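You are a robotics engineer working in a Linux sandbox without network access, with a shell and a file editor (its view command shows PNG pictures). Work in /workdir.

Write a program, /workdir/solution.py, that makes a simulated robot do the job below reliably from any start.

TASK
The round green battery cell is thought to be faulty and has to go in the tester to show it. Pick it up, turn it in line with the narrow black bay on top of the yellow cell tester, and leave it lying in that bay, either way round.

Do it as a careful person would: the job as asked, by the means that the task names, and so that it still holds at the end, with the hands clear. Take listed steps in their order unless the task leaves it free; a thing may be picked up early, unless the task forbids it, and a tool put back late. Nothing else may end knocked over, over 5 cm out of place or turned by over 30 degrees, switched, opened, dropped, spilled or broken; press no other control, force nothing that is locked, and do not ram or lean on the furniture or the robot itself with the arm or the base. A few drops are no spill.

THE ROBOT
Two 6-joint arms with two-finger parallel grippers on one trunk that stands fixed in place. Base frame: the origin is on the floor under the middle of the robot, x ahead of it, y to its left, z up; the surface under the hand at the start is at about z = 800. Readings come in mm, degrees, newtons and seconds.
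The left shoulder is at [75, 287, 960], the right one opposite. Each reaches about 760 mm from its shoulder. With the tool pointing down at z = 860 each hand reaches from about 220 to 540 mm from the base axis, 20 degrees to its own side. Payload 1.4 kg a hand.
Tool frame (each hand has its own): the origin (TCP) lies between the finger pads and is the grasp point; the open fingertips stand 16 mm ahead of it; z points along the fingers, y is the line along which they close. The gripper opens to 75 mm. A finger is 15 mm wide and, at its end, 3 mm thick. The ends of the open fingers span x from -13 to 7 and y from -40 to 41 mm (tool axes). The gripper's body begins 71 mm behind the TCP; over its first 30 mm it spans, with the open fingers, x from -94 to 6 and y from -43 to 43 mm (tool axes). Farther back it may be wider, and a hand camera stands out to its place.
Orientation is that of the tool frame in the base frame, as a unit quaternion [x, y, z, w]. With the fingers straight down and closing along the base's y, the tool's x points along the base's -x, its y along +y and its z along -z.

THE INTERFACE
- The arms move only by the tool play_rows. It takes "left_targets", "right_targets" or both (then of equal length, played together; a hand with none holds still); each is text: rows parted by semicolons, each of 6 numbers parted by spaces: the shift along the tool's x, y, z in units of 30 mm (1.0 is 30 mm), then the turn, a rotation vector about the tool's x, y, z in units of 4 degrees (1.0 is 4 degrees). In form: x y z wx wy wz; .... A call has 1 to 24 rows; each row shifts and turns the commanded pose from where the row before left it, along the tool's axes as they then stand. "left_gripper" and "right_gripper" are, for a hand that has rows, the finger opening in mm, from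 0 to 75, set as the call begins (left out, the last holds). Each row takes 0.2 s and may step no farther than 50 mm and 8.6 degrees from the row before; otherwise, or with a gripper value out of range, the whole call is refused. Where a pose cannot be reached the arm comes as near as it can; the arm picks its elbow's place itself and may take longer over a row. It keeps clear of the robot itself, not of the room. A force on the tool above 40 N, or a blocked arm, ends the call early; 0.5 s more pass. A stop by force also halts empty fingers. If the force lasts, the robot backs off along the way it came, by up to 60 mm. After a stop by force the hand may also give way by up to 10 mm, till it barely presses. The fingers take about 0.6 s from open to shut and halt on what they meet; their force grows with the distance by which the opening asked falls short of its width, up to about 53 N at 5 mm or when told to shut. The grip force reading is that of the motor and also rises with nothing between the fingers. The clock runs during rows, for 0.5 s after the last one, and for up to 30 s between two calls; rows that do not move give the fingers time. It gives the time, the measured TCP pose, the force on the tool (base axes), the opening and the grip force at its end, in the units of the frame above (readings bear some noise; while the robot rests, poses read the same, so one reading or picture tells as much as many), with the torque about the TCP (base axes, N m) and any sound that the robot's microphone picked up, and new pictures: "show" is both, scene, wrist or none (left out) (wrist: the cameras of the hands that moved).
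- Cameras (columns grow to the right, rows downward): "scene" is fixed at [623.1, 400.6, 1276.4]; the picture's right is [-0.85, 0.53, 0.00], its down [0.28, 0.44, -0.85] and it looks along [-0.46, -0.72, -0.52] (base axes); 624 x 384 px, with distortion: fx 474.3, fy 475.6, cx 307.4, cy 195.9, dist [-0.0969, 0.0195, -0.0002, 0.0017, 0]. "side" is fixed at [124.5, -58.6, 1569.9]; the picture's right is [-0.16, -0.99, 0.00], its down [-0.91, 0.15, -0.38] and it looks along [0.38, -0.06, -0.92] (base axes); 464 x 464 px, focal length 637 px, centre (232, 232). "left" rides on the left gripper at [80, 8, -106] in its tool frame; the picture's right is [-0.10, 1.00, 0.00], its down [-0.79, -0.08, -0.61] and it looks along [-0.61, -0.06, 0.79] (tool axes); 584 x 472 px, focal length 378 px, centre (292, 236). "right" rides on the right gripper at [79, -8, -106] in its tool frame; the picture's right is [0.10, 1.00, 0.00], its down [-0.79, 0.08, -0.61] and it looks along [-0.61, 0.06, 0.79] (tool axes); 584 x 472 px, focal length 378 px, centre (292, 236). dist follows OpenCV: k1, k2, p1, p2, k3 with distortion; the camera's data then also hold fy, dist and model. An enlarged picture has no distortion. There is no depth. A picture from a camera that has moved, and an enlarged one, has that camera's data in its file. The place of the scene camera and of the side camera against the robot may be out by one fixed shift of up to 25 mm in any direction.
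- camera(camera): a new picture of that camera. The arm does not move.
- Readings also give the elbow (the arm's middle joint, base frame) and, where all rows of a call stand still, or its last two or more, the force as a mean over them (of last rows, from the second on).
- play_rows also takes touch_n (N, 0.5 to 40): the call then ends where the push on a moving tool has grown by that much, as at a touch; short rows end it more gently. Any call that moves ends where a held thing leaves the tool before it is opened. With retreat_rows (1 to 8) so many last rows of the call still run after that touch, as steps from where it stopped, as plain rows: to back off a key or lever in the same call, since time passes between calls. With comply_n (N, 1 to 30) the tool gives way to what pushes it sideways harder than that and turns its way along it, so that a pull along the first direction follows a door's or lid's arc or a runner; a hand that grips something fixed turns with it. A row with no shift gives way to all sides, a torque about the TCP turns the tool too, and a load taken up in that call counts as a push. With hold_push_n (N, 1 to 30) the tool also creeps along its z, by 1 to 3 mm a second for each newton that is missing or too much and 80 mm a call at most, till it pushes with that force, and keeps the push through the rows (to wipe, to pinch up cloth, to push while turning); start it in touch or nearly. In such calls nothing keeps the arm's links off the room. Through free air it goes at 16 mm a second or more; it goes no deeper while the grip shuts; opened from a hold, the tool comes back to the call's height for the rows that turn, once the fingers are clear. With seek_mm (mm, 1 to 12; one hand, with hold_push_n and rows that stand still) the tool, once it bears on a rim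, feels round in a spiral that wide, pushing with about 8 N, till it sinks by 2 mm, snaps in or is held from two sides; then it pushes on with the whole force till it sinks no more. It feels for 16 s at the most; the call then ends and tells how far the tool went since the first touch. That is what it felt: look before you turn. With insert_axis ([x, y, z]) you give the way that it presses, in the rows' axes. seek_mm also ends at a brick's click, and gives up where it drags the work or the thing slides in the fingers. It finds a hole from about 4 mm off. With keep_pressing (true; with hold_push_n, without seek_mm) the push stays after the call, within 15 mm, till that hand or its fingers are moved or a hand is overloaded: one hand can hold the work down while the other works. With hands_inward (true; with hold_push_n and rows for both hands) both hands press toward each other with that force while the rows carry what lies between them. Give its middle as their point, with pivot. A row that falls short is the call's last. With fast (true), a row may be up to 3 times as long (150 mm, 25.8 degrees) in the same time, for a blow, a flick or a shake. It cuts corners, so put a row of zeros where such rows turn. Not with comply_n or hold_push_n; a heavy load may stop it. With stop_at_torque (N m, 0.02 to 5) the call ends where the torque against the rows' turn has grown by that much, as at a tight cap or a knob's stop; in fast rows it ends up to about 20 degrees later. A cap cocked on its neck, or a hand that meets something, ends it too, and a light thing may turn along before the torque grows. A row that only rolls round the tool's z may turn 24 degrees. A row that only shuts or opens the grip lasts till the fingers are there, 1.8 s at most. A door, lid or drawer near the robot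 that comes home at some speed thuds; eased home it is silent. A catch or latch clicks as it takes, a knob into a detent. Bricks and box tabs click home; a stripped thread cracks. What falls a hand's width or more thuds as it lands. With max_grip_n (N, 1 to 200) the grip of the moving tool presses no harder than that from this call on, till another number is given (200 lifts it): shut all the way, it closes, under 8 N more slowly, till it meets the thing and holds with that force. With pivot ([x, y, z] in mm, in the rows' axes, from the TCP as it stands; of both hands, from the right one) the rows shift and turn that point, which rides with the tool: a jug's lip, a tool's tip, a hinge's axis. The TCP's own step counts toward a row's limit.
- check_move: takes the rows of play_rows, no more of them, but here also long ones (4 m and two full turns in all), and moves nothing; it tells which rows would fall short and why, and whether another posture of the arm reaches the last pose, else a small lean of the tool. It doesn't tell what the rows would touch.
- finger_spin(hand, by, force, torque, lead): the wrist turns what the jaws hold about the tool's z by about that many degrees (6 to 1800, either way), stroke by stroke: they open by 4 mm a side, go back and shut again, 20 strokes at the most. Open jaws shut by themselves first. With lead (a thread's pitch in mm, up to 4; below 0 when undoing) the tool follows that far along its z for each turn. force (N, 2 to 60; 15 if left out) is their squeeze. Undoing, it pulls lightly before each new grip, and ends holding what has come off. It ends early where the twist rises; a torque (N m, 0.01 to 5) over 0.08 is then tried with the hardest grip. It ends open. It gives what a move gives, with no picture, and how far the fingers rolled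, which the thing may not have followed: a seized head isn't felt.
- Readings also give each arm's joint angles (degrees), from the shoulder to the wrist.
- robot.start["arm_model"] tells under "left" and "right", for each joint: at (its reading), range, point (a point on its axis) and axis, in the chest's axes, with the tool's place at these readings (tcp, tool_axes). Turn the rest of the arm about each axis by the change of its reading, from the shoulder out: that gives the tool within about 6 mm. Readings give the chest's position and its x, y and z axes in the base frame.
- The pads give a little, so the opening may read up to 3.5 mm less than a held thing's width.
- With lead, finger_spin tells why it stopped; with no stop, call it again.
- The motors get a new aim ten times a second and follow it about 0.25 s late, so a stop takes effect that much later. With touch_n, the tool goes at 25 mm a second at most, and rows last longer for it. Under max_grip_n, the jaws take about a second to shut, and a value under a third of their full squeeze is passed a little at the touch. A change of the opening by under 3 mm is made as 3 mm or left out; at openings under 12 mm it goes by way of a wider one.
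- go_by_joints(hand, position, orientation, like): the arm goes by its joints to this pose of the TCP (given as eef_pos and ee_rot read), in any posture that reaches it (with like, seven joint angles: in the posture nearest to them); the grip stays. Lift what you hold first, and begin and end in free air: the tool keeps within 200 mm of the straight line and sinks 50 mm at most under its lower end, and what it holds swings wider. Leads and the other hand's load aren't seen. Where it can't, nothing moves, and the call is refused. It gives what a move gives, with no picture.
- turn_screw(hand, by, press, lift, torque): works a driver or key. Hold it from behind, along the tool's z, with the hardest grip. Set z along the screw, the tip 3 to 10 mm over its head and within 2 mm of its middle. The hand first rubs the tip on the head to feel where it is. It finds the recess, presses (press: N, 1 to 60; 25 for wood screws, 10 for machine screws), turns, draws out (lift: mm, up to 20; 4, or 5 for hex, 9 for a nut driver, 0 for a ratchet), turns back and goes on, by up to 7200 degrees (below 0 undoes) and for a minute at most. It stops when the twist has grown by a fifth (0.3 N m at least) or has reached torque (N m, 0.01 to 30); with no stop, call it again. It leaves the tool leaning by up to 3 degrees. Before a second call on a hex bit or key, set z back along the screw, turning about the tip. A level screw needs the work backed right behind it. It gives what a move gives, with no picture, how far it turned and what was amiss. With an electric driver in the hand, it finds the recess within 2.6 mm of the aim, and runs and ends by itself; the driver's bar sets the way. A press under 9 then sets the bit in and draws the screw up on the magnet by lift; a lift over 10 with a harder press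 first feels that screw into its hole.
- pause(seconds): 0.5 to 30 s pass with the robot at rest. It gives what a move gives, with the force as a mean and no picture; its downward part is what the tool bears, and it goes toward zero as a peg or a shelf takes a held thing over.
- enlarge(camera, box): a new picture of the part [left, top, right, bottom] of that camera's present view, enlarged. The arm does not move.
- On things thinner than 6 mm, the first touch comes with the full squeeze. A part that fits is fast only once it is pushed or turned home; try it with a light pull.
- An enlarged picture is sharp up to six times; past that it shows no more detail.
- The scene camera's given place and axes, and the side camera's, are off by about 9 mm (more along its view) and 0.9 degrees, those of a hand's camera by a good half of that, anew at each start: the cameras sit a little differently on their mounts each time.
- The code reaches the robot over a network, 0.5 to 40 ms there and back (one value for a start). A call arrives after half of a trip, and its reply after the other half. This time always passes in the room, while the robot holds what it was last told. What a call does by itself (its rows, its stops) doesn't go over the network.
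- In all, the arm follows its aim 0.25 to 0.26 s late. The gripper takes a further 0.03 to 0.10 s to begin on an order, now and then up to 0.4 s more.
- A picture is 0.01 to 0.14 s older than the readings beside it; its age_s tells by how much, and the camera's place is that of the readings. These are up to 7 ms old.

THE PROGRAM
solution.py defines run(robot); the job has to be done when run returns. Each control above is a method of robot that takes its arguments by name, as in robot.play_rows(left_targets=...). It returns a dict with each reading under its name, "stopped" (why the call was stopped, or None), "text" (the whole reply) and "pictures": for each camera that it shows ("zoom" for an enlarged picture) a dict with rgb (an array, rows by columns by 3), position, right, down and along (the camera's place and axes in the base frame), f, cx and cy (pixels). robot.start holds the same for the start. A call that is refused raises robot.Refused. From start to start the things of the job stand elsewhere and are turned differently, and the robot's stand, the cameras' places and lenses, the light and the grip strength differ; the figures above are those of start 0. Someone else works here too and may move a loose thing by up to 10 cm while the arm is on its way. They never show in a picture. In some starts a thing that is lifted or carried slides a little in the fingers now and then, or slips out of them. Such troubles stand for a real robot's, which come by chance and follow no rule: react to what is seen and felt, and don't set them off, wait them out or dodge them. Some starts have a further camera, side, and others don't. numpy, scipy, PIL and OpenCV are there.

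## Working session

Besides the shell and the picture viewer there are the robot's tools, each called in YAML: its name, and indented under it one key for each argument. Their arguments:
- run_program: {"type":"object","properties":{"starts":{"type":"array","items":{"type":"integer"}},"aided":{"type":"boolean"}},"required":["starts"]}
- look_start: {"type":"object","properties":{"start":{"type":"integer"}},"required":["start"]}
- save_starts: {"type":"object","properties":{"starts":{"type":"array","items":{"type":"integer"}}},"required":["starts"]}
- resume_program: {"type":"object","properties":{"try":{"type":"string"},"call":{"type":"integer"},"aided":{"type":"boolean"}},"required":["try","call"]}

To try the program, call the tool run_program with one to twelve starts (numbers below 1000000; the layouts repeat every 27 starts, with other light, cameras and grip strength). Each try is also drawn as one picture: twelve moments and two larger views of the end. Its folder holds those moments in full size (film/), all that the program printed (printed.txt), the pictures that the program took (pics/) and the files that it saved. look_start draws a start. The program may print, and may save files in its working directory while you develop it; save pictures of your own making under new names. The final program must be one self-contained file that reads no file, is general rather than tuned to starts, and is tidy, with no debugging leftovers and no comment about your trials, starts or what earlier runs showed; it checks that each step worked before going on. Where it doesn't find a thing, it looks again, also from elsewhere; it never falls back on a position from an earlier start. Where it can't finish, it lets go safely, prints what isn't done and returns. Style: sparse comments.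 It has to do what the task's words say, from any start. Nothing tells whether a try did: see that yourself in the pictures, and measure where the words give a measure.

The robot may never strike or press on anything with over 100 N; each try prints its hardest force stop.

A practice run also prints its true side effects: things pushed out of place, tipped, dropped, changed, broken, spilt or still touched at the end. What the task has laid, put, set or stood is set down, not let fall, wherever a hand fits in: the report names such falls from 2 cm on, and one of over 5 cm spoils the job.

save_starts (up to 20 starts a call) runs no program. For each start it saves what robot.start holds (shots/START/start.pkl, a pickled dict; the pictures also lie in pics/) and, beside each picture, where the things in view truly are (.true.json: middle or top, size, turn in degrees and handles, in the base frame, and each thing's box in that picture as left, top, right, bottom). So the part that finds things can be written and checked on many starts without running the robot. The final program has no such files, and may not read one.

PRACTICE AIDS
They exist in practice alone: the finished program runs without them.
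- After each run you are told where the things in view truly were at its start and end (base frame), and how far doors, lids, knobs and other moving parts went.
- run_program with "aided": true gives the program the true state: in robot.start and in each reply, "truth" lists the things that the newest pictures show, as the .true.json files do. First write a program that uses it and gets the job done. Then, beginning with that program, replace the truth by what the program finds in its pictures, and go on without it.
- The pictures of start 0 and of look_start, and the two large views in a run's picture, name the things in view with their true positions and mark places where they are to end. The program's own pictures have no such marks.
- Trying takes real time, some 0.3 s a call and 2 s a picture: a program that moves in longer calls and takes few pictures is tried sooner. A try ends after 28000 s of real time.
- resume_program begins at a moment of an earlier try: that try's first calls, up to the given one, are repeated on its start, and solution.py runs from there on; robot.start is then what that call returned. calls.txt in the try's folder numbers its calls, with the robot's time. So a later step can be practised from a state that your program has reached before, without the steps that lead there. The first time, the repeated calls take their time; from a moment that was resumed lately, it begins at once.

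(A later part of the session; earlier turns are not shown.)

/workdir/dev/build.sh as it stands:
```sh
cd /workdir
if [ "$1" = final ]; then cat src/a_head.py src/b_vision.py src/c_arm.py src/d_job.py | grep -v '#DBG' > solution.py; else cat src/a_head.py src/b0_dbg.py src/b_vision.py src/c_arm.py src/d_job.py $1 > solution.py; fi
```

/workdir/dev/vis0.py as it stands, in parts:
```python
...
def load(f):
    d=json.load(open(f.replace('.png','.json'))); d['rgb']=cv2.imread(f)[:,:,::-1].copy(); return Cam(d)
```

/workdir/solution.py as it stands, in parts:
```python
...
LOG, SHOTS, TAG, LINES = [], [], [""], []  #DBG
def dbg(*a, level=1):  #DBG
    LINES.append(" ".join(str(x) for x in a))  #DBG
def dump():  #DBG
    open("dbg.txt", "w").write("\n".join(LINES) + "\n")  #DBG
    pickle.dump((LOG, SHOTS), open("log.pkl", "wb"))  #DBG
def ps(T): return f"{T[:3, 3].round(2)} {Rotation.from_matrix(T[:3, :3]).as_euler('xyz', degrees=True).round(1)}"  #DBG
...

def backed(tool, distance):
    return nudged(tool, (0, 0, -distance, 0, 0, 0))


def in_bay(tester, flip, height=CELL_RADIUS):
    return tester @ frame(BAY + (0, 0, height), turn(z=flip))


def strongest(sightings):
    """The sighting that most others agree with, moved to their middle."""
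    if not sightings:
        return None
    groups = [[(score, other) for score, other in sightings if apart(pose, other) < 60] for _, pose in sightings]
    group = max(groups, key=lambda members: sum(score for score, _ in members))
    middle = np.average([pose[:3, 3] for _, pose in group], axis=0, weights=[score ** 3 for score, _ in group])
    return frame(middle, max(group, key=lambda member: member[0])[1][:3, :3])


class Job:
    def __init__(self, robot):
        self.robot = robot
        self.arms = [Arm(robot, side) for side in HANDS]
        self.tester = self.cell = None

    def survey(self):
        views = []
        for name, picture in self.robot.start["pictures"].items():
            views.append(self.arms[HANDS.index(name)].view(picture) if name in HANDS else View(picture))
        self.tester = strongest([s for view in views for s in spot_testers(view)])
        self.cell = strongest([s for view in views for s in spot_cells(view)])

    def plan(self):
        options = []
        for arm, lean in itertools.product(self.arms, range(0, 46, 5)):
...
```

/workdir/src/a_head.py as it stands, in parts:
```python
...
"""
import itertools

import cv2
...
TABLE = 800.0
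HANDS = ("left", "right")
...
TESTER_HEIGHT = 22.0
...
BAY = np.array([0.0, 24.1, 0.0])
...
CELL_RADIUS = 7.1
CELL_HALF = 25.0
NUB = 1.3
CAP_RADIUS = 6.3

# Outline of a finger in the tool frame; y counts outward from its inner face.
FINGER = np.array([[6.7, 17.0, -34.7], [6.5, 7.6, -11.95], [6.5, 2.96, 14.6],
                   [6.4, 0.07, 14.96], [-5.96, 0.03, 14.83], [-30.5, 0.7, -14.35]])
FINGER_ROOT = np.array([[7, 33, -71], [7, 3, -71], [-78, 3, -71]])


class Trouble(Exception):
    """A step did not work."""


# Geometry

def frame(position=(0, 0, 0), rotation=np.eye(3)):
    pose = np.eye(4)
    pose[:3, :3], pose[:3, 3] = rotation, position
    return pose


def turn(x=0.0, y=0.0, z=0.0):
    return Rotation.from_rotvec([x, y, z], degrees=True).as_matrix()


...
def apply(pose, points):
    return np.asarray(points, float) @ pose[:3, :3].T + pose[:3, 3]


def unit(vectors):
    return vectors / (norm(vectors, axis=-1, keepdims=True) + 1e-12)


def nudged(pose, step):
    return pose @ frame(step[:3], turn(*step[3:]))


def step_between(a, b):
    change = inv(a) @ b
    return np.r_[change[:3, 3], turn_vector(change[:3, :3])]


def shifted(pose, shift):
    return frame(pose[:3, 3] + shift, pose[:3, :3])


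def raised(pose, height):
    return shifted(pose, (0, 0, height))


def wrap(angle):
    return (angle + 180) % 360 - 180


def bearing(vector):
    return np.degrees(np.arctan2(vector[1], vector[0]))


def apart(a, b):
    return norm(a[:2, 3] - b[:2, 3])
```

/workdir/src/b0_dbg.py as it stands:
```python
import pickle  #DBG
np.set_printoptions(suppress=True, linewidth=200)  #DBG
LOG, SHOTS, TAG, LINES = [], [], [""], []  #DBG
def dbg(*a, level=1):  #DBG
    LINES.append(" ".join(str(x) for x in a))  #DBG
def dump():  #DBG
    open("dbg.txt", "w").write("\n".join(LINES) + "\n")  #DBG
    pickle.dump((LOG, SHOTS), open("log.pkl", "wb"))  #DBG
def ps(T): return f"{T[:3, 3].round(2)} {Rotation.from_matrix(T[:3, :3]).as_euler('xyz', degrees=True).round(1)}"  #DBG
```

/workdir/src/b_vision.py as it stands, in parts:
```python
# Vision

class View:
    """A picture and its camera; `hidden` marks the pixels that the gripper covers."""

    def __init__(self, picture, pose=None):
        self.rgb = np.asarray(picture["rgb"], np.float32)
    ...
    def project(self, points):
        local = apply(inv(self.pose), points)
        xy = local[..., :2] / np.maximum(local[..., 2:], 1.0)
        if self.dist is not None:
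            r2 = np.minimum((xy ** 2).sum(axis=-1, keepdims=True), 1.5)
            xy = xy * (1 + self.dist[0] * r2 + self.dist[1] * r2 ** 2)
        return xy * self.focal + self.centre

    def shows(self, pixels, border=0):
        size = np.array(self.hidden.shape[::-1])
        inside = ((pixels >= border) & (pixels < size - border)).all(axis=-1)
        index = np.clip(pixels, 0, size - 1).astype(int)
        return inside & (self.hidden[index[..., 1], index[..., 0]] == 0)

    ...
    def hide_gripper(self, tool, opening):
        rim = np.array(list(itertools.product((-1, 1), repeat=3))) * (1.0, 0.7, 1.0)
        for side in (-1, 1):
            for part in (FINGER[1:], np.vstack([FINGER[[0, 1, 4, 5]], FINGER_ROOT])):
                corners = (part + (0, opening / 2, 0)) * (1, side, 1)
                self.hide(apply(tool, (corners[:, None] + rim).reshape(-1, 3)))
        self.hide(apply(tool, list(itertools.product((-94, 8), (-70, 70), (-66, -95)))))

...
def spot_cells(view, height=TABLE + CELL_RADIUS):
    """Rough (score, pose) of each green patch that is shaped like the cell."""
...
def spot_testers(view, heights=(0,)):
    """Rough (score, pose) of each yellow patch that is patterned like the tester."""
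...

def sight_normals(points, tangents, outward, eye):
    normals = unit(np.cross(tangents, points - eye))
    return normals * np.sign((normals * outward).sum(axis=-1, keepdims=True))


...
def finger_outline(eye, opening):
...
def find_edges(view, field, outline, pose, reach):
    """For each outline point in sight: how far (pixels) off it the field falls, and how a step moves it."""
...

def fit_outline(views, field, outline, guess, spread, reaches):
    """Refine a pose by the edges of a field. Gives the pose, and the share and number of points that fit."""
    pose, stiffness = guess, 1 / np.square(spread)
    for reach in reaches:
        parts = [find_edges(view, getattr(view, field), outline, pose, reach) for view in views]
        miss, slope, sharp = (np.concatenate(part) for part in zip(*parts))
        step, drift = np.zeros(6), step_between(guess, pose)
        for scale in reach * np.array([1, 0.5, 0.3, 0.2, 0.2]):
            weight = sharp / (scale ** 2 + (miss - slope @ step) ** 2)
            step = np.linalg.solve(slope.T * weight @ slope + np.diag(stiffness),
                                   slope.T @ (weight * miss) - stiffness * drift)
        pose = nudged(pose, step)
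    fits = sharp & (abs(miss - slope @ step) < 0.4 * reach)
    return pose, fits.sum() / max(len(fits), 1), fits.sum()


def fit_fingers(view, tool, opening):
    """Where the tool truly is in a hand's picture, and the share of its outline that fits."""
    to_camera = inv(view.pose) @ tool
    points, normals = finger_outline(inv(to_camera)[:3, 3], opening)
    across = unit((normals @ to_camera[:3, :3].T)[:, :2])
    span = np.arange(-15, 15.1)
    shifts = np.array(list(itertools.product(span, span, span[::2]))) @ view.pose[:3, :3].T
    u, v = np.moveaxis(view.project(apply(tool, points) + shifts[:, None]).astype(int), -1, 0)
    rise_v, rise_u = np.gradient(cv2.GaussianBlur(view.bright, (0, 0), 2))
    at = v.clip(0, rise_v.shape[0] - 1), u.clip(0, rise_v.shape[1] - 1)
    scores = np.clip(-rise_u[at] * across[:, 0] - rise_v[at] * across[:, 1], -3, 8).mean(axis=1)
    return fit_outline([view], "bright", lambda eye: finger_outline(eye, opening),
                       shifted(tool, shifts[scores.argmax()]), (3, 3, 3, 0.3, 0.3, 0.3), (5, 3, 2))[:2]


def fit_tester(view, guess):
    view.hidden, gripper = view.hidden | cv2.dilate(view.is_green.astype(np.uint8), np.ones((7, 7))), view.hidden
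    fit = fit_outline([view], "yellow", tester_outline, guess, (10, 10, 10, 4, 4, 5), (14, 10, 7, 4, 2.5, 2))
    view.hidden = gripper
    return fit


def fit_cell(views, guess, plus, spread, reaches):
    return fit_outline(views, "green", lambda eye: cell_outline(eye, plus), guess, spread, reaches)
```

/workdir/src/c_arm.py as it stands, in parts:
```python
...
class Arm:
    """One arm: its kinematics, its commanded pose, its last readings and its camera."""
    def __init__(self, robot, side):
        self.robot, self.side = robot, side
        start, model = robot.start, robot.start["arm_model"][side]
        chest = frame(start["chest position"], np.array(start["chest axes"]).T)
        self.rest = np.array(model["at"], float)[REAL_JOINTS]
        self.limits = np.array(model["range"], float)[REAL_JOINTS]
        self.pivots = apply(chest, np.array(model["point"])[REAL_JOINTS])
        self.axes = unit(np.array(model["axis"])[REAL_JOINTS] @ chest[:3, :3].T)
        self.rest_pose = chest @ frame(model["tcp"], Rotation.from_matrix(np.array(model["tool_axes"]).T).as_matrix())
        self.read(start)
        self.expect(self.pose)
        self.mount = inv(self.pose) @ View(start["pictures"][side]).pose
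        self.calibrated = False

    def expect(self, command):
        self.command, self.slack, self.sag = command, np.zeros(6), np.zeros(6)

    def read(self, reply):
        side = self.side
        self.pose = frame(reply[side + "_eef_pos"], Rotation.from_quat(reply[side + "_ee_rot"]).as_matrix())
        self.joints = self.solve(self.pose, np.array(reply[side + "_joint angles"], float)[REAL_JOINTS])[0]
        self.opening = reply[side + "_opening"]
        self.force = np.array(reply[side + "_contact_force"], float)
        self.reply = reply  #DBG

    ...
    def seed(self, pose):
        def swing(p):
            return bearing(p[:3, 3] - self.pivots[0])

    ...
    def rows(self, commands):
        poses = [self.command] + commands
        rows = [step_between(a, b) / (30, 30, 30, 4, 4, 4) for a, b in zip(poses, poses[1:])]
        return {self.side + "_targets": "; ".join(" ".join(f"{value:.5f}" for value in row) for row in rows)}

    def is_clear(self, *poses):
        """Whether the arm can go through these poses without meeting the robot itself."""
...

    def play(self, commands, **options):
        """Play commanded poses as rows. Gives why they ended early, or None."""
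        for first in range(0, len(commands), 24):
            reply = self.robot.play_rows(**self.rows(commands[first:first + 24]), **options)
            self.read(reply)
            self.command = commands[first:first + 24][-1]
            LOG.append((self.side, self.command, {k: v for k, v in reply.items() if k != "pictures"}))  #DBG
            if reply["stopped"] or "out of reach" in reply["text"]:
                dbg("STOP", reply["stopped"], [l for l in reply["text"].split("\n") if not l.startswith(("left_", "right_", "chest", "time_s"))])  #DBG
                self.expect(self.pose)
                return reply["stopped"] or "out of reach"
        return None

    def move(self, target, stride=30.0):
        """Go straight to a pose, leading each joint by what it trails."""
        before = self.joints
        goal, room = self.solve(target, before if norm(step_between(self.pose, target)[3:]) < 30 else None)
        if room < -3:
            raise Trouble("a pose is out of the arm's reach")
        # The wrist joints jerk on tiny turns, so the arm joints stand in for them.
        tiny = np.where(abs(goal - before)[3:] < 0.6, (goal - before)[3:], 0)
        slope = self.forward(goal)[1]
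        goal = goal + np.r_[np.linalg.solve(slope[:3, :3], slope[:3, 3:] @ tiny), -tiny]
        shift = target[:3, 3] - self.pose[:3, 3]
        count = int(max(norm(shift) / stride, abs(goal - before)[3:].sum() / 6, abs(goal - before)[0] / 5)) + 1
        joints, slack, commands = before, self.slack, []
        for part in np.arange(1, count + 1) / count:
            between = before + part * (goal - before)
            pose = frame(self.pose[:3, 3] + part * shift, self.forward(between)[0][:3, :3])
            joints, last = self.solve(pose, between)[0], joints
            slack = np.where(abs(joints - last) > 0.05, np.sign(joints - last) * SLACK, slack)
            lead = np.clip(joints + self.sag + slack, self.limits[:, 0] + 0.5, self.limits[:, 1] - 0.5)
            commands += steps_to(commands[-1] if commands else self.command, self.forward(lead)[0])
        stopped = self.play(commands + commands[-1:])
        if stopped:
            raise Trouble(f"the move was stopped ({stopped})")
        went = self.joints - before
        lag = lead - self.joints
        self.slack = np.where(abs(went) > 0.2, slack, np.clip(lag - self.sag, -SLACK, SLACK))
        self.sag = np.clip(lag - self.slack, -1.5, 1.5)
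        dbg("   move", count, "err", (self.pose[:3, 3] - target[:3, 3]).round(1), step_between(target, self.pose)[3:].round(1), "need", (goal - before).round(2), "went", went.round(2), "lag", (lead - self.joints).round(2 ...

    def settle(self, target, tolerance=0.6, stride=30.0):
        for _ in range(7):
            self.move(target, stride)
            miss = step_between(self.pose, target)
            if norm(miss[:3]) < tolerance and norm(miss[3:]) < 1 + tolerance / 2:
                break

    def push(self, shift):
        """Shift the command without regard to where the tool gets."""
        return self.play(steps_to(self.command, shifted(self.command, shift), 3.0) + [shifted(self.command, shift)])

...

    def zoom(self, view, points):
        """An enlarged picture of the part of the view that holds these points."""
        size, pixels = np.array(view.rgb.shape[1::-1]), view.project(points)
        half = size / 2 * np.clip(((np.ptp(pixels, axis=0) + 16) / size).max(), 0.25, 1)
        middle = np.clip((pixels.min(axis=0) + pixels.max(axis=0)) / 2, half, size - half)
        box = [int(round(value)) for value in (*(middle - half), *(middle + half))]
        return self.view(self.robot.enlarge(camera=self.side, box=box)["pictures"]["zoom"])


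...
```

View /workdir/dev/m1.png

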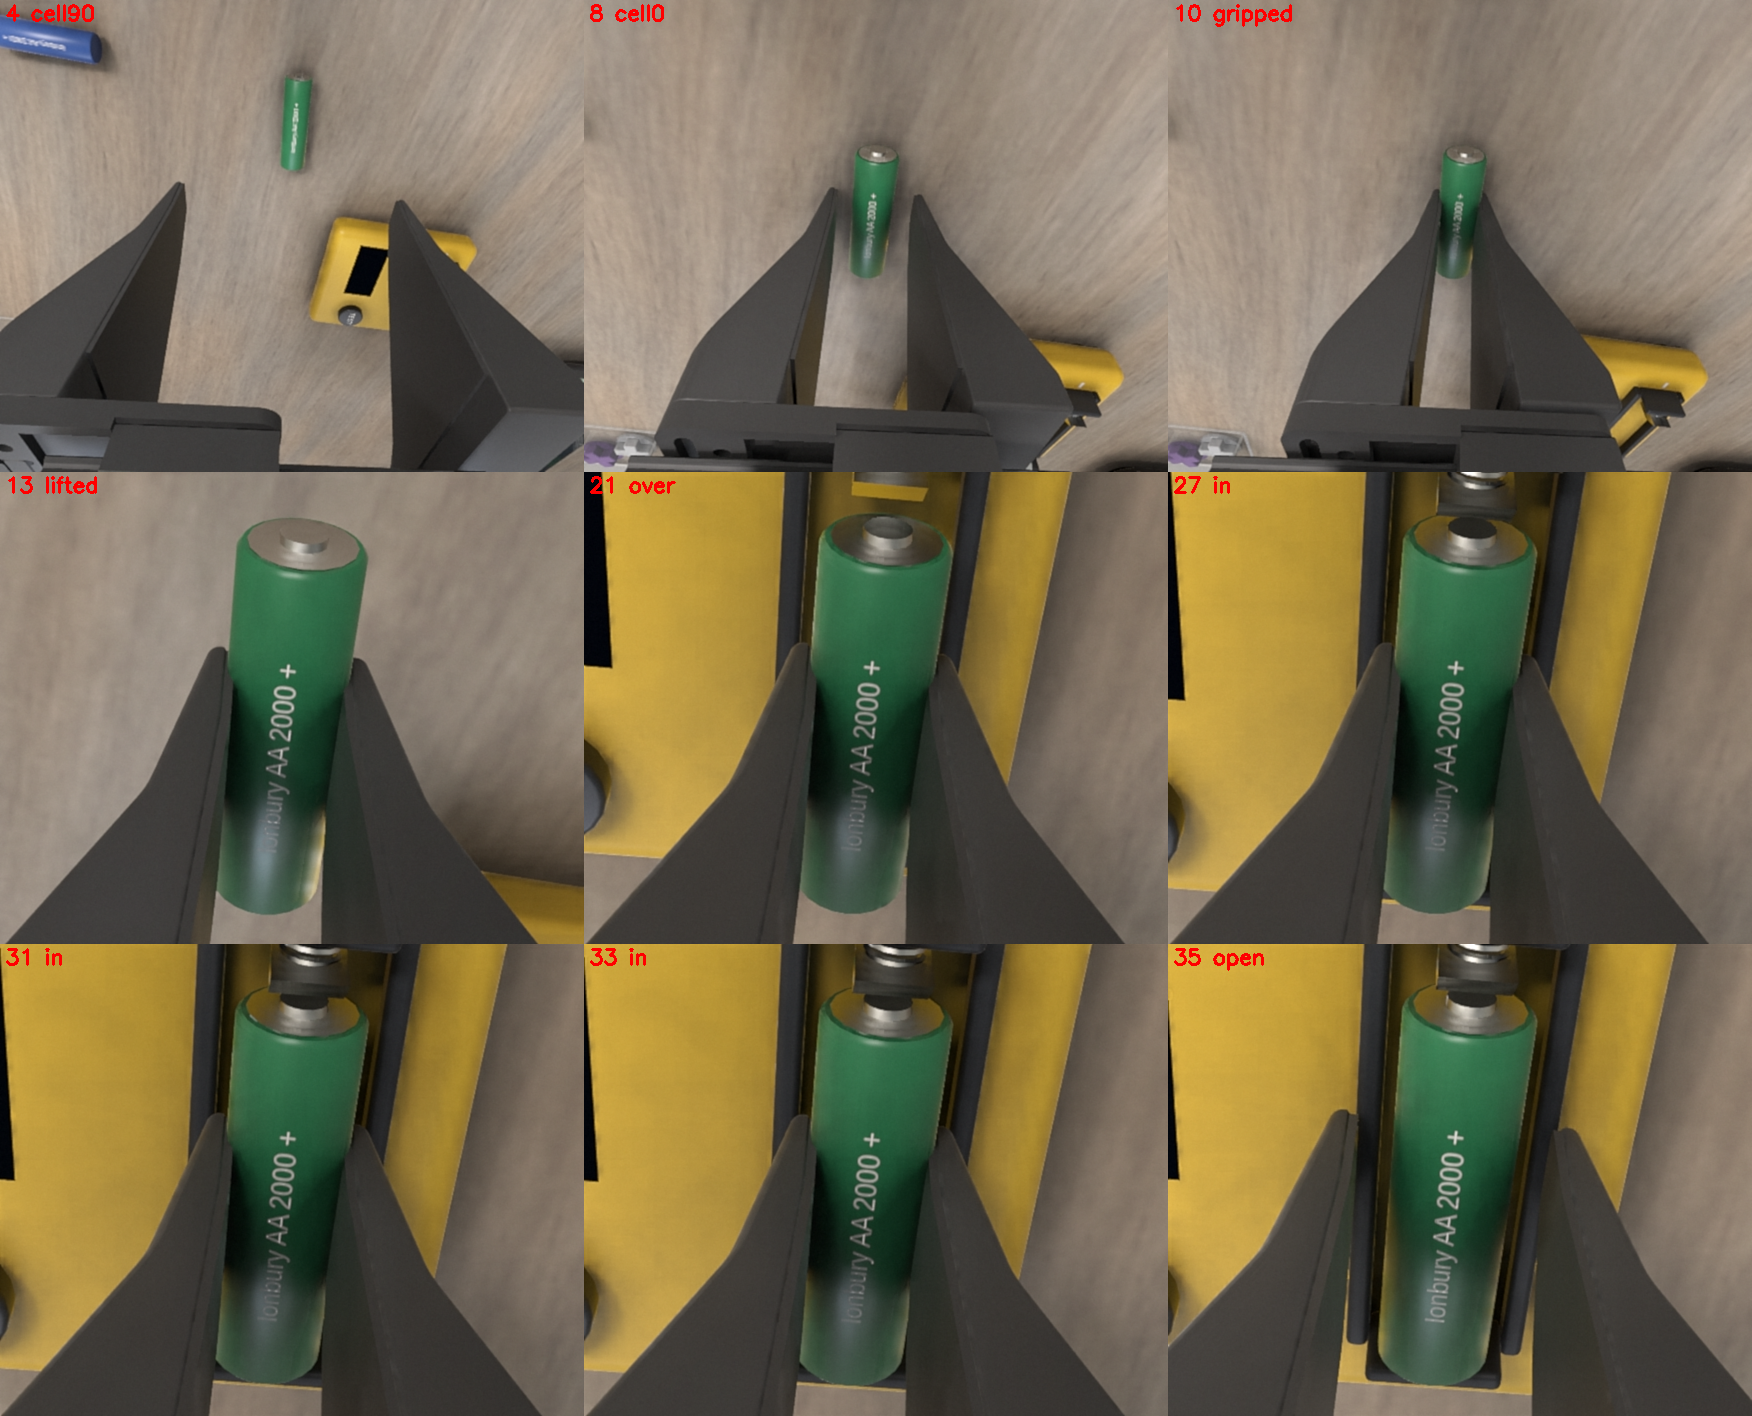

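```bash
cd /workdir && cp -r src src_v1 && python3 - <<'E'
import re
p='src/a_head.py'; s=open(p).read()
s=s.replace("import itertools\n","import collections\nimport itertools\n",1)
s=s.replace('''CAP_RADIUS = 6.3
''','''CAP_RADIUS = 6.3
CELL_BOX = np.array(list(itertools.product((-CELL_HALF, CELL_HALF), *[(-CELL_RADIUS, CELL_RADIUS)] * 2)))
''')
s=s.replace('''FINGER_ROOT = np.array([[7, 33, -71], [7, 3, -71], [-78, 3, -71]])
''','''FINGER_ROOT = np.array([[7, 33, -71], [7, 3, -71], [-78, 3, -71]])
TIP_CORNER = np.array([6.4, 0.0, 15.0])  # lowest when the tool leans
DOWN = np.diag([-1.0, 1.0, -1.0])

WIDE, STRADDLE, LOOSE = 75.0, 27.0, 22.0  # finger openings
BITE = 3.5  # how far the fingertips reach below the cell's axis
CARRY, HOVER, ENTRY = 29.0, 24.0, 20.5  # heights of the cell's axis over the tester
''')
s=s.replace('''def wrap(angle):''','''def backed(tool, distance):
    return nudged(tool, (0, 0, -distance, 0, 0, 0))


def level(pose, flip=0):
    return frame(pose[:3, 3], turn(z=bearing(pose[:3, 0]) + flip))


def wrap(angle):''')
open(p,'w').write(s)

p='src/b_vision.py'; s=open(p).read()
s=s.replace('''def sight_normals(''','''def strongest(sightings):
    """The sighting that most others agree with, moved to their middle; None if there is none."""
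    if not sightings:
        return None
    groups = [[(score, other) for score, other in sightings if apart(pose, other) < 60] for _, pose in sightings]
    group = max(groups, key=lambda members: sum(score for score, _ in members))
    middle = np.average([pose[:3, 3] for _, pose in group], axis=0, weights=[score ** 3 for score, _ in group])
    return frame(middle, max(group, key=lambda member: member[0])[1][:3, :3])


def clutter(views, spot):
    """How far the table round a spot departs from one colour, in the view where it is plainest."""
    steps = np.arange(-56, 57, 4)
    patch = spot[:3, 3] + list(itertools.product(steps, steps, [-CELL_RADIUS]))
    rates = [1.0]
    for view in views:
        pixels = view.project(patch)
        if view.shows(pixels).all():
            colours = view.rgb[pixels[:, 1].astype(int), pixels[:, 0].astype(int)]
            usual = np.median(colours, axis=0)
            rates.append(np.percentile(norm(colours - usual, axis=1), 99) / (norm(usual) + 1))
    return min(rates)


def sight_normals(''',1)
s=s.replace('''def fit_outline(views, field, outline, guess, spread, reaches):
    """Refine a pose by the edges of a field. Gives the pose, and the share and number of points that fit."""''','''def fit_outline(view, field, outline, guess, spread, reaches):
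    """Refine a pose until the outline lies on the edges of a field."""''')
s=s.replace('''        parts = [find_edges(view, getattr(view, field), outline, pose, reach) for view in views]
        miss, slope, sharp = (np.concatenate(part) for part in zip(*parts))
''','''        miss, slope, sharp = find_edges(view, field, outline, pose, reach)
''')
s=s.replace("    return pose, fits.sum() / max(len(fits), 1), fits.sum()","    return Fit(pose, fits.sum() / max(len(fits), 1), fits.sum())")
s=s.replace('''    """Where the tool truly is in a hand's picture, and the share of its outline that fits."""''','''    """Where the tool truly is in a hand's picture."""''')
s=s.replace('''fit_outline([view], "bright", lambda eye: finger_outline(eye, opening),
                       shifted(tool, shifts[scores.argmax()]), (3, 3, 3, 0.3, 0.3, 0.3), (5, 3, 2))[:2]''','''fit_outline(view, view.bright, lambda eye: finger_outline(eye, opening),
                       shifted(tool, shifts[scores.argmax()]), (3, 3, 3, 0.3, 0.3, 0.3), (5, 3, 2))''')
s=s.replace('fit_outline([view], "yellow", ','fit_outline(view, view.yellow, ')
s=s.replace('''def fit_cell(views, guess, plus, spread, reaches):
    return fit_outline(views, "green", ''','''def fit_cell(view, guess, plus, spread, reaches):
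    return fit_outline(view, view.green, ''')
s=s.replace('''# Vision

''','''# Vision

Fit = collections.namedtuple("Fit", "pose share count")  # share and count of the outline's points that fit


''',1)
open(p,'w').write(s)

p='src/c_arm.py'; s=open(p).read()
s=s.replace('''        self.mount = inv(self.pose) @ View(start["pictures"][side]).pose
        self.calibrated = False
''','''        self.shoulder = self.pivots[0]
        self.outward = np.sign(self.shoulder[1])
        self.mount, self.mount_fit = inv(self.pose) @ View(start["pictures"][side]).pose, 0.55
        self.calibrate(start["pictures"][side])
''')
s=s.replace("bearing(p[:3, 3] - self.pivots[0])","bearing(p[:3, 3] - self.shoulder)")
a=s.index("    def play(self"); b=s.index("    def move(self")
s=s[:a]+'''    def play(self, commands, **options):
        for first in range(0, len(commands), 24):
            reply = self.robot.play_rows(**self.rows(commands[first:first + 24]), **options)
            self.read(reply)
            self.command = commands[first:first + 24][-1]
            LOG.append((self.side, self.command, {k: v for k, v in reply.items() if k != "pictures"}))  #DBG
            if reply["stopped"] or "out of reach" in reply["text"]:
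                dbg("STOP", reply["stopped"], [l for l in reply["text"].split("\\n") if not l.startswith(("left_", "right_", "chest", "time_s"))])  #DBG
                self.expect(self.pose)
                raise Trouble(f"a move ended early ({reply['stopped'] or 'out of reach'})")

'''+s[b:]
s=s.replace('''        stopped = self.play(commands + commands[-1:])
        if stopped:
            raise Trouble(f"the move was stopped ({stopped})")
''','''        self.play(commands + commands[-1:])
''')
a=s.index("    def push(self"); b=s.index("    def zoom(self")
s=s[:a]+'''    def press(self, target, force):
        """Go down to a pose, or till the tool bears that force; then ease off."""
        sag, idle = self.sag, np.clip(self.force[2], 0, 8)
        self.move(target, 3)
        for _ in range(16):
            dbg("   press", (self.pose[:3, 3] - target[:3, 3]).round(1), "lead", (self.command[:3, 3] - self.pose[:3, 3]).round(1), "F", self.force)  #DBG
            if self.pose[2, 3] < target[2, 3] + 0.5 or self.force[2] > idle + force:
                break
            self.play([raised(self.command, -depth) for depth in (2, 4, 4)])
        self.sag = sag
        self.move(self.pose)

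    def grip(self, opening):
        self.play([self.command] * 5, **{self.side + "_gripper": float(opening)})

    def withdraw(self, height=130.0):
        """Draw the fingers back along themselves, up to that height over the table."""
        distance = (TABLE + height - self.pose[2, 3]) / max(-self.pose[2, 2], 0.5)
        if distance > 10:
            self.settle(backed(self.pose, distance), 6, 20)

    def park(self):
        self.withdraw()
        position = [self.shoulder[0] + 200, self.shoulder[1] + 30 * self.outward, TABLE + 170]
        self.read(self.robot.go_by_joints(hand=self.side, position=[float(value) for value in position],
                                          orientation=Rotation.from_matrix(DOWN).as_quat().tolist()))
        self.expect(frame(position, DOWN))

    def calibrate(self, picture):
        """Learn from the open fingers in its picture how the camera sits on the hand."""
        if self.opening > 60 and self.mount_fit < 0.9:
            camera = self.pose @ self.mount
            fit = fit_fingers(View(picture, camera), self.pose, self.opening)
            dbg("fingers", self.side, step_between(self.pose, fit.pose).round(2), round(fit.share, 2))  #DBG
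            if fit.share > self.mount_fit:
                self.mount, self.mount_fit = inv(fit.pose) @ camera, fit.share

    def view(self, picture):
        view = View(picture, self.pose @ self.mount)
        view.hide_gripper(self.pose, self.opening)
        SHOTS.append(dict(picture=picture, tool=self.pose, mount=self.mount, opening=self.opening, tag=TAG[0]))  #DBG
        return view

    def look(self):
        picture = self.robot.camera(camera=self.side)["pictures"][self.side]
        self.calibrate(picture)
        return self.view(picture)

'''+s[b:]
open(p,'w').write(s)
E
cat > src/d_job.py <<'E'
# The job

Route = collections.namedtuple("Route", "arm lean roll start end")  # start and end are poses of the cell


def grasp(cell, lean, roll=0, bite=BITE):
    """The tool's pose round a cell, leaning toward the cell's x and rolled about it."""
    rotation = turn(y=-lean) @ DOWN
    corner = np.array([0.18 * lean - 7.9, 0, -bite])
    return cell @ frame(rotation=turn(x=roll)) @ frame(corner - rotation @ TIP_CORNER, rotation)


def facing(cell, tool):
    """The cell's frame with its x away from the hand's camera and its z toward the hand."""
    x = cell[:3, 0] * np.copysign(1, cell[:3, 0] @ (tool[:3, 2] - tool[:3, 0]))
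    y = unit(np.cross(x, tool[:3, 2]))
    return frame(cell[:3, 3], np.c_[x, y, np.cross(x, y)])


def routes(arms, start, end):
    """Each way to bring the cell from start to end, with its room to the joints' limits; best first."""
    found = []
    for arm, lean in itertools.product(arms, range(0, 46, 5)):
        ends = [(pose, arm.room(grasp(pose, lean), raised(grasp(pose, lean), 25)))
                for pose in (level(end), level(end, 180))]
        end_pose, end_room = max(ends, key=lambda pair: pair[1])
        for flip, roll in itertools.product((0, 180), (0, -10, 10)):
            pick = grasp(level(start, flip), lean, roll)
            room = min(arm.room(pick, raised(pick, 45)), end_room)
            found.append((room, Route(arm, lean, roll, level(start, flip), end_pose)))
    return sorted(found, key=lambda pair: pair[1].lean + abs(pair[1].roll) - 4 * min(pair[0], 10) - 0.1 * pair[0])


def is_open(route, margin=0):
    pick, place = grasp(route.start, route.lean, route.roll), grasp(route.end, route.lean)
    poses = raised(pick, 45), shifted(pick, (-margin, 0, -margin / 2)), raised(pick, 45), raised(place, 25), place
    return route.arm.room(*poses) > 0 and route.arm.is_clear(*poses)


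def best_route(arms, start, end):
    candidates = [route for room, route in routes(arms, start, end) if room > 2][:24]
    return next((route for margin in (12, 6, 2) for route in candidates if is_open(route, margin)), None)


class Job:
    def __init__(self, robot):
        self.robot = robot
        self.arms = [Arm(robot, side) for side in HANDS]
        self.fixed = [name for name in robot.start["pictures"] if name not in HANDS]
        self.first_views = [View(robot.start["pictures"][name]) for name in self.fixed]
        self.first_views += [arm.view(robot.start["pictures"][arm.side]) for arm in self.arms]
        self.arm = self.route = None
        self.tester = self.cell = None  # None while their place is not known
        self.held = None  # the cell's pose in the tool frame
        self.plus = 0.0  # grows with the evidence that the cell's cap is at its far end

    # Finding things

    def overview(self):
        views = [View(self.robot.camera(camera=name)["pictures"][name]) for name in self.fixed]
        return views + [arm.look() for arm in self.arms]

    def lookouts(self):
        """Sets of views: those at hand first, then from more and more places."""
        views, self.first_views = self.first_views, []
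        yield views
        for arm in self.arms:
            arm.park()
            arm.grip(WIDE)
        yield self.overview()
        for arm in self.arms:
            for swing, reach in itertools.product((-55, -25, 5), (270, 400)):
                heading = turn(z=swing * arm.outward)
                pose = frame((*arm.shoulder[:2], TABLE + 170) + heading @ (reach, 0, 0), heading @ DOWN)
                if arm.room(pose) > 3 and arm.is_clear(pose):
                    arm.move(pose)
                    yield [arm.look()]
            arm.park()

    def in_range(self, sightings):
        return [(score, pose) for score, pose in sightings
                if min(norm(pose[:3, 3] - arm.shoulder) for arm in self.arms) < 760]

    def survey(self):
        TAG[0] = "survey"  #DBG
        lookouts = self.lookouts()
        while self.tester is None or self.cell is None:
            views = next(lookouts, None)
            if views is None:
                raise Trouble(f"the {'tester' if self.tester is None else 'green cell'} is not to be seen")
            if self.tester is None:
                self.tester = strongest(self.in_range(spot for view in views for spot in spot_testers(view)))
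            if self.cell is None:
                self.cell = strongest(self.in_range(spot for view in views for spot in self.cells_in(view)))
        dbg("survey tester", ps(self.tester), "cell", ps(self.cell))  #DBG

    def on_tester(self, cell):
        return self.tester is not None and abs(apply(inv(self.tester), cell[:3, 3])[:2]).max() < 47

    def cells_in(self, view):
        high = spot_cells(view, TABLE + TESTER_HEIGHT + CELL_RADIUS)
        return [spot for spot in high if self.on_tester(spot[1])] or spot_cells(view, TABLE + CELL_RADIUS)

    def sight_tester(self, view):
        """Measure the tester in a hand's view. Gives whether it is there."""
        fit = fit_tester(view, self.tester)
        if fit.share < 0.75 or fit.count < 100:
            others = [fit_tester(view, pose) for _, pose in spot_testers(view, range(-24, 25, 8))]
            fit = max([fit] + others, key=lambda one: one.share * (one.count > 60))
        dbg("tester", ps(fit.pose), round(fit.share, 2), fit.count)  #DBG
        SHOTS[-1].update(tester=fit.pose)  #DBG
        seen = fit.share > 0.6 and fit.count > 60
        self.tester = fit.pose if seen else self.tester
        return seen

    def sight_cell(self, view, guesses):
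        """Measure the cell in a hand's view and in an enlargement of it."""
        tool, self.cell = self.arm.pose, None
        if not guesses:
            raise Trouble("the cell is not where it was")
        rough = {plus: max((fit_cell(view, facing(guess, tool), plus, (8, 8, 8, 1, 5, 6), (14, 9, 6, 4, 3))
                            for guess in guesses), key=lambda fit: fit.share * fit.count) for plus in (-1, 1)}
        close = self.arm.zoom(view, np.vstack([apply(fit.pose, CELL_BOX) for fit in rough.values()]))
        fine = {plus: fit_cell(close, fit.pose, plus, (4, 4, 4, 1, 4, 4), (8, 5, 3.5)) for plus, fit in rough.items()}
        self.plus += fine[1].share - fine[-1].share
        fit = fine[1 if self.plus > 0 else -1]
        dbg("cell", ps(fit.pose), "rough", [(round(float(f.share), 2), int(f.count)) for f in rough.values()], "fine", [(round(float(f.share), 2), int(f.count)) for f in fine.values()], round(self.plus, 2))  #DBG
        for shot in SHOTS[-2:]: shot.update(cell=fit.pose, plus=1 if self.plus > 0 else -1)  #DBG
        if fit.share < 0.5 or fit.count < 15:
            raise Trouble("the cell is not where it was")
        self.cell = facing(fit.pose, tool)

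    def sight_held(self, view):
        """Measure how the cell lies in the fingers, where it may have slid."""
        if not self.holding():
            self.cell = None
            raise Trouble("the cell has left the fingers")
        slides = [(0, 0)] + list(itertools.product((-9, 0, 9), (-14, 14))) + [(-9, 0), (9, 0)]
        self.sight_cell(view, [nudged(self.arm.pose @ self.held, (x, 0, 0, 0, pitch, 0)) for x, pitch in slides])
        self.held = inv(self.arm.pose) @ self.cell
        dbg("held", ps(self.held), self.arm.opening)  #DBG

    def holding(self):
        return self.held is not None and self.arm.opening > 9

    # Planning

    def bay(self, height=CELL_RADIUS):
        """The cell's pose in or over the bay, the way round that the route has it."""
        pose = self.tester @ frame(BAY + (0, 0, height))
        reverse = self.route is not None and pose[:3, 0] @ self.route.end[:3, 0] < 0
        return pose @ frame(rotation=turn(z=180 * reverse))

    def offset(self):
        """The cell against the bay: x, y, height of its axis, and its slant in degrees."""
        cell = inv(self.bay(0)) @ self.cell
        dbg("OFFSET", ps(cell))  #DBG
        return (*cell[:3, 3], np.degrees(np.arcsin(min(norm(cell[1:3, 0]), 1))))

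    def free_spots(self, near):
        views = self.overview()
        spots = [frame((x, y, TABLE + CELL_RADIUS)) for x in range(280, 561, 35) for y in range(-210, 211, 35)]
        spots = [spot for spot in spots if apart(spot, self.tester) > 125]
        return sorted(spots, key=lambda spot: max(clutter(views, spot), 0.2) + apart(spot, near) / 2000)[:16]

    def plan(self):
        """Choose the route. Gives whether it ends in the bay, rather than on the table for another grasp."""
        direct, self.route = True, best_route(self.arms, self.cell, self.bay())
        if self.route is None:
            for spot in self.free_spots(self.cell):
                if best_route(self.arms, spot, self.bay()):
                    direct, self.route = False, best_route(self.arms, self.cell, spot)
                    break
        if self.route is None:
            # The places may be too rough; the least bad route leads to a closer look.
            direct, self.route = True, routes(self.arms, self.cell, self.bay())[0][1]
        self.arm = self.route.arm
        dbg("plan", direct, self.arm.side, self.route.lean, self.route.roll, ps(self.route.start), ps(self.route.end))  #DBG
        return direct

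    # Steps

    def go_over(self, cell, distance):
        poses = (backed(grasp(level(cell), lean), distance) for lean in range(self.route.lean, 61, 5))
        pose = next((pose for pose in poses if self.arm.room(pose) > 3), None)
        if pose is None:
            raise Trouble("the hand cannot get a view")
        self.arm.move(pose)

    def visit_tester(self):
        TAG[0] = "tester"  #DBG
        self.arm.grip(WIDE)
        for _ in range(2):
            self.go_over(self.bay(), 75)
            if not self.sight_tester(self.arm.look()):
                self.tester = None
                raise Trouble("the tester is not where it was")
        self.arm.grip(STRADDLE)

    def visit_cell(self):
        TAG[0] = "cell"  #DBG
        aim = self.route.start
        for _ in range(3):
            self.go_over(aim, 90)
            view, self.plus = self.arm.look(), 0.0
            self.sight_cell(view, [pose for _, pose in self.cells_in(view)])
            if apart(aim, self.cell) < 20 and aim[:3, 0] @ self.cell[:3, 0] > 0.95:
                return
            aim = self.cell
        raise Trouble("the cell does not lie still")

    def pick(self):
        TAG[0] = "pick"  #DBG
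        arm, route = self.arm, self.route
        # On the tester the fingertips stay above its rails and its button.
        bite = 1.0 if self.on_tester(self.cell) else BITE
        for tries in range(7):
            goal = grasp(level(self.cell), route.lean, route.roll, bite)
            miss = step_between(goal, arm.pose)
            dbg("miss", miss.round(1))  #DBG
            if norm(miss[:3] * (0.6, 0.8, 1)) < 0.9 + 0.2 * tries:
                break
            if norm(miss[:2]) < 4 and miss[2] > -35:
                arm.settle(goal, 0.8, 10)
            else:
                arm.settle(backed(goal, 28), 1.5, 15)
            self.sight_cell(arm.look(), [self.cell])
        else:
            raise Trouble("the fingers do not get round the cell")
        self.held = inv(arm.pose) @ self.cell
        arm.grip(0)
        dbg("gripped", arm.opening, arm.reply[arm.side + "_finger_force"], arm.force)  #DBG
        if not 10 < arm.opening < 16:
            self.held = self.cell = None
            arm.grip(STRADDLE)
            raise Trouble("the fingers did not close on the cell")
        self.lift()
        self.sight_held(arm.look())

    def lift(self):
        rise = TABLE + TESTER_HEIGHT + CARRY - (self.arm.pose @ self.held)[2, 3]
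        self.arm.settle(raised(self.arm.pose, rise), 2, 12)

    def toward(self, tool):
        """A pose as seen against the tester, with the way there freed of the camera's tilt."""
        here, upright = self.arm.pose[:3, 3], level(self.tester)[:3, :3] @ self.tester[:3, :3].T
        return frame(here + upright @ (tool[:3, 3] - here), tool[:3, :3])

    def gauge(self):
        """Measure the tester and the held cell in one view; follow the tester if it has been moved."""
        for _ in range(3):
            view = self.arm.look()
            self.sight_held(view)
            if self.sight_tester(view):
                return self.offset()
            tester = strongest(self.in_range(spot for view in self.overview() for spot in spot_testers(view)))
            if tester is None:
                break
            self.tester = tester
            self.lift()
            self.arm.settle(self.bay(CARRY) @ inv(self.held), 2, 20)
        raise Trouble("the tester is not where it was")

    def line_up(self):
        TAG[0] = "line"  #DBG
        for tries in range(12):
            x, y, z, slant = self.gauge()
            slide = step_between(grasp(np.eye(4), self.route.lean), inv(self.held))
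            if abs(slide[0]) > 10 or abs(slide[4]) > 18:
                raise Trouble("the cell has slid too far in the fingers")
            aside = np.hypot(x, 0.8 * y)
            if aside < 0.6 + 0.08 * tries and slant < 1.5 + 0.2 * tries and z < ENTRY + 1.5:
                return
            height = ENTRY if aside < 2 and slant < 3 else HOVER if aside < 8 else CARRY
            self.arm.settle(self.toward(self.bay(height) @ inv(self.held)), 0.6, 8)
        raise Trouble("the cell does not come in line with the bay")

    def insert(self):
        TAG[0] = "carry"  #DBG
        arm = self.arm
        arm.settle(self.bay(CARRY) @ inv(self.held), 2, 20)
        for force in (7, 9, 11):
            self.line_up()
            TAG[0] = "insert"  #DBG
            arm.press(self.toward(self.bay(CELL_RADIUS + 2) @ inv(self.held)), force)
            x, y, z, slant = self.gauge()
            if z < 12 and slant < 6 and np.hypot(x, y) < 3:
                self.release(LOOSE)
                return
            arm.settle(self.toward(self.bay(HOVER) @ inv(self.held)), 1.5, 6)
        raise Trouble("the cell does not go into the bay")

    def release(self, opening):
        self.cell, self.held = self.arm.pose @ self.held, None
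        self.arm.grip(opening)
        self.arm.settle(raised(self.arm.pose, 22), 3, 8)

    def seat(self):
        """The rails stop the fingers short of the bay's floor, so their tips press the cell home."""
        TAG[0] = "seat"  #DBG
        arm = self.arm

        def tips_at(height):
            return self.toward(grasp(self.bay(height), self.route.lean, bite=-CELL_RADIUS))

        arm.grip(0)
        height = max(self.offset()[2], CELL_RADIUS) + 6
        for tries in range(5):
            arm.settle(tips_at(height), 0.8, 10)
            if not self.sight_tester(arm.look()):
                self.tester = self.cell = None
                raise Trouble("the tester is not where it was")
            dbg("tips", step_between(tips_at(height), arm.pose).round(1))  #DBG
            if apart(tips_at(height), arm.pose) < 1.2 + 0.2 * tries:
                break
        else:
            raise Trouble("the fingertips do not get over the cell")
        arm.press(tips_at(CELL_RADIUS - 3), 10)
        dbg("tips after", step_between(tips_at(CELL_RADIUS), arm.pose).round(1))  #DBG
        arm.settle(raised(arm.pose, 22), 3, 8)

    def verify(self):
        TAG[0] = "verify"  #DBG
        self.arm.grip(WIDE)
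        view = self.arm.look()
        if not self.sight_tester(view):
            self.tester = self.cell = None
            raise Trouble("the tester is not where it was")
        self.sight_cell(view, [self.bay(), self.cell])
        x, y, z, slant = self.offset()
        if abs(x) > 3 or abs(y) > 2.5 or z > CELL_RADIUS + 2 or slant > 4:
            raise Trouble("the cell does not lie flat in the bay")

    def set_down(self, spot):
        TAG[0] = "down"  #DBG
        arm = self.arm
        tool = spot @ inv(self.held)
        if arm.room(tool, raised(tool, 45)) < 1:
            tool = grasp(spot, self.route.lean)
        self.lift()
        arm.settle(raised(tool, arm.pose[2, 3] - tool[2, 3]), 2, 20)
        arm.settle(raised(tool, 10), 2, 10)
        arm.press(raised(tool, -12), 2)
        self.release(STRADDLE)

    def let_go(self):
        """Lay a cell that is still held on a free spot of the table."""
        if self.holding():
            for spot in self.free_spots(self.arm.pose):
                for pose in (spot, level(spot, 180)):
                    if is_open(self.route._replace(roll=0, start=pose, end=pose)):
                        return self.set_down(pose)
            self.arm.press(raised(self.arm.pose, -55), 2)
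            self.release(STRADDLE)
        if self.held is not None:
            self.held = self.cell = None

    def attempt(self):
        """One round of the job. Gives whether the cell then lies in the bay."""
        self.let_go()
        self.survey()
        for arm in self.arms:
            arm.park()
            arm.grip(STRADDLE)
        direct = self.plan()
        if direct:
            self.visit_tester()
        self.visit_cell()
        x, y, z, slant = self.offset()
        if abs(x) > 2.5 or abs(y) > 3 or z > ENTRY or slant > 8:
            end = level(self.bay()) if direct else self.route.end
            if not is_open(self.route._replace(start=level(self.cell), end=end)):
                raise Trouble("the arm cannot bring the cell to the bay")
            self.pick()
            if not direct:
                self.set_down(end)
                return False
            self.insert()
        self.seat()
        self.verify()
        return True


def run(robot):
    job = Job(robot)
    done, reason = False, "the cell did not reach the bay"
    for _ in range(10):
        try:
            done = job.attempt()
        except (Trouble, robot.Refused) as trouble:
            reason = trouble
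            dbg("TROUBLE", trouble); print("trouble:", trouble)  #DBG
        except Exception: dump(); raise  #DBG
        if done:
            break
    for step in [job.let_go] + [arm.withdraw for arm in job.arms]:
        try:
            step()
        except (Trouble, robot.Refused) as trouble:
            print(f"The hands may not be clear: {trouble}.")
    print("The green cell lies in the tester's bay." if done else f"Not done: {reason}.")
    dump()  #DBG
E
sh dev/build.sh && cat > dev/t_plan.py <<'E'
import sys,pickle,time; sys.path[:0]=['/workdir','/workdir/dev']
from solution import *
class R:
    def check_move(self,**k): return dict(text='ok')
for s in [int(a) for a in sys.argv[1:]] or range(27):
    r=R(); r.start=pickle.load(open(f'/workdir/shots/{s}/start.pkl','rb')); t=time.time()
    j=Job(r); views=list(j.first_views); j.overview=lambda: views; j.survey(); j.plan(); print(s,LINES[-1],round(time.time()-t,1),[round(a.mount_fit,2) for a in j.arms])
    if s==10:
        for sp in j.free_spots(j.cell): print(sp[:2,3],round(clutter(views,sp),2))
        for arm in j.arms:
            for swing, reach in itertools.product((-55, -25, 5), (270, 400)):
                heading = turn(z=swing * arm.outward)
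                pose = frame((*arm.shoulder[:2], TABLE + 170) + heading @ (reach, 0, 0), heading @ DOWN)
                print(swing,reach,arm.room(pose))
E
python3 dev/t_plan.py
```

```text
0 plan True right 5 0 [ 455.18 -182.84  807.1 ] [ 0.   0.  71.7] [457.74 -16.07 829.1 ] [0. 0. 0.] 1.9 [np.float64(0.9), np.float64(0.98)]
1 plan True right 10 0 [383.67 -97.87 807.1 ] [ 0.   0.  71.6] [438.57  35.34 829.1 ] [0. 0. 0.] 1.7 [np.float64(0.8), np.float64(0.93)]
2 plan True right 10 0 [ 322.31 -124.23  807.1 ] [ 0.  0. -9.] [466.21  -8.18 829.1 ] [0. 0. 0.] 1.7 [np.float64(0.91), np.float64(1.0)]
3 plan True left 0 0 [225.82  68.37 807.1 ] [   0.     0.  -121.4] [346.09  75.85 829.1 ] [0. 0. 0.] 1.5 [np.float64(0.96), np.float64(0.94)]
4 plan True right 15 0 [391.9  -74.87 807.1 ] [  0.    0.  121.5] [501.26 -39.09 829.1 ] [0. 0. 0.] 1.5 [np.float64(0.98), np.float64(0.98)]
5 plan True right 0 0 [373.51 -97.37 807.1 ] [0.  0.  3.2] [445.79 -47.21 829.1 ] [0. 0. 0.] 1.7 [np.float64(0.9), np.float64(0.98)]
6 plan True right 10 0 [ 346.69 -168.5   807.1 ] [  0.    0.  -42.5] [477.23 -16.5  829.1 ] [0. 0. 0.] 1.7 [np.float64(0.98), np.float64(0.98)]
7 plan True right 0 0 [ 264.15 -169.89  807.1 ] [  0.    0.  -50.5] [338.51  15.43 829.1 ] [0. 0. 0.] 1.5 [np.float64(0.91), np.float64(1.0)]
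8 plan True left 5 0 [361.42 -40.64 807.1 ] [ 0.   0.  -1.9] [499.16  90.37 829.1 ] [0. 0. 0.] 1.7 [np.float64(0.82), np.float64(0.91)]
9 plan True left 10 0 [371.65 -81.84 807.1 ] [  0.    0.  -16.2] [429.78  85.6  829.1 ] [0. 0. 0.] 1.6 [np.float64(0.94), np.float64(0.95)]
10 plan False right 40 -10 [624.01   4.49 807.1 ] [ 0.   0.  63.6] [525.    0.  807.1] [0. 0. 0.] 4.7 [np.float64(0.99), np.float64(0.98)]
[525.   0.] 0.1
[525.  35.] 0.07
[490.   0.] 0.1
[490.  35.] 0.08
[490.  70.] 0.09
[490. 105.] 0.08
[455.   0.] 0.12
[455.  35.] 0.09
[455.  70.] 0.09
[490. 140.] 0.08
[455. 105.] 0.06
[455. -35.] 0.21
[420.   0.] 0.13
[420.  35.] 0.1
[420. -35.] 0.13
[420.  70.] 0.08
-55 270 14.129018389622033
-55 400 -5.087864174343957
-25 270 14.129018389621876
-25 400 -5.087864174341929
5 270 14.129018389621919
5 400 -5.087864174342967
-55 270 14.12645615434748
-55 400 -5.055927746687922
-25 270 14.126456154347451
-25 400 -5.055927746688001
5 270 14.126456154347494
5 400 -5.055927746687663
11 plan True left 0 0 [265.21 -70.37 807.1 ] [  0.    0.  -32.9] [353.8   82.61 829.1 ] [ 0.  0. -6.] 1.4 [np.float64(0.88), np.float64(0.94)]
12 plan True left 0 0 [278.4   79.49 807.1 ] [  0.    0.  -71.8] [373.91  91.76 829.1 ] [0. 0. 0.] 1.5 [np.float64(0.8), np.float64(0.91)]
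13 plan True left 10 0 [320.19 -66.02 807.1 ] [   0.     0.  -106.6] [461.77  16.93 829.1 ] [0. 0. 0.] 1.5 [np.float64(0.85), np.float64(0.95)]
14 plan True left 0 0 [366.43 -62.8  807.1 ] [ 0.   0.  52.1] [360.45  85.57 829.1 ] [0. 0. 0.] 1.4 [np.float64(0.76), np.float64(0.99)]
15 plan True right 10 0 [412.22 -86.12 807.1 ] [  0.    0.  -33.4] [499.56 -76.85 829.1 ] [0. 0. 0.] 1.5 [np.float64(0.98), np.float64(0.95)]
16 plan True right 0 0 [ 299.47 -125.6   807.1 ] [0.  0.  5.3] [397.9  -20.41 829.1 ] [0. 0. 0.] 1.5 [np.float64(0.77), np.float64(1.0)]
17 plan True left 0 0 [282.37 -87.67 807.1 ] [   0.     0.  -133.3] [386.15  76.37 829.1 ] [0. 0. 0.] 1.4 [np.float64(0.77), np.float64(0.98)]
18 plan True left 10 0 [320.83  96.34 807.1 ] [  0.    0.  -80.6] [503.45  93.07 829.1 ] [0. 0. 0.] 1.6 [np.float64(0.78), np.float64(0.98)]
19 plan True right 10 0 [ 412.67 -101.97  807.1 ] [ 0.   0.  19.7] [434.52  36.29 829.1 ] [0. 0. 0.] 1.6 [np.float64(0.89), np.float64(0.95)]
20 plan True right 30 0 [ 397.56 -124.47  807.1 ] [ 0.   0.  34.9] [540.92  21.04 829.1 ] [0. 0. 0.] 1.7 [np.float64(0.9), np.float64(0.99)]
21 plan True left 0 0 [213.41  52.02 807.1 ] [  0.    0.  -98.4] [420.57  92.67 829.1 ] [0. 0. 0.] 1.5 [np.float64(0.8), np.float64(0.93)]
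22 plan True left 0 0 [307.82   0.52 807.1 ] [ 0.   0.  16.3] [422.05 133.96 829.1 ] [0. 0. 0.] 1.4 [np.float64(0.84), np.float64(0.95)]
23 plan True right 5 0 [ 229.52 -110.85  807.1 ] [ 0.   0.  31.3] [462.73 -40.15 829.1 ] [0. 0. 0.] 1.2 [np.float64(0.87), np.float64(0.98)]
24 plan True left 0 0 [349.12 -94.24 807.1 ] [ 0.   0.  38.7] [378.89  83.82 829.1 ] [0. 0. 0.] 1.4 [np.float64(0.91), np.float64(1.0)]
25 plan True right 0 0 [313.95 -49.7  807.1 ] [  0.   0. 117.] [454.22 -58.09 829.1 ] [0. 0. 0.] 1.3 [np.float64(0.9), np.float64(0.95)]
26 plan True left 5 0 [392.79 114.94 807.1 ] [  0.    0.  -87.8] [466.93  65.41 829.1 ] [0. 0. 0.] 1.5 [np.float64(0.82), np.float64(0.89)]
```

```bash
cd /workdir && sed -i 's/(-55, -25, 5), (270, 400)/(-55, -25, 5), (250, 360)/' src/d_job.py && sh dev/build.sh && cat > dev/log.sh <<'E'
# usage: log.sh RUN [pattern-to-drop]
grep -v '   move' /workdir/runs/$1*/dbg.txt | grep -v '^every row' | cut -c1-${2:-170}
E
echo ok
```

```text
ok
```

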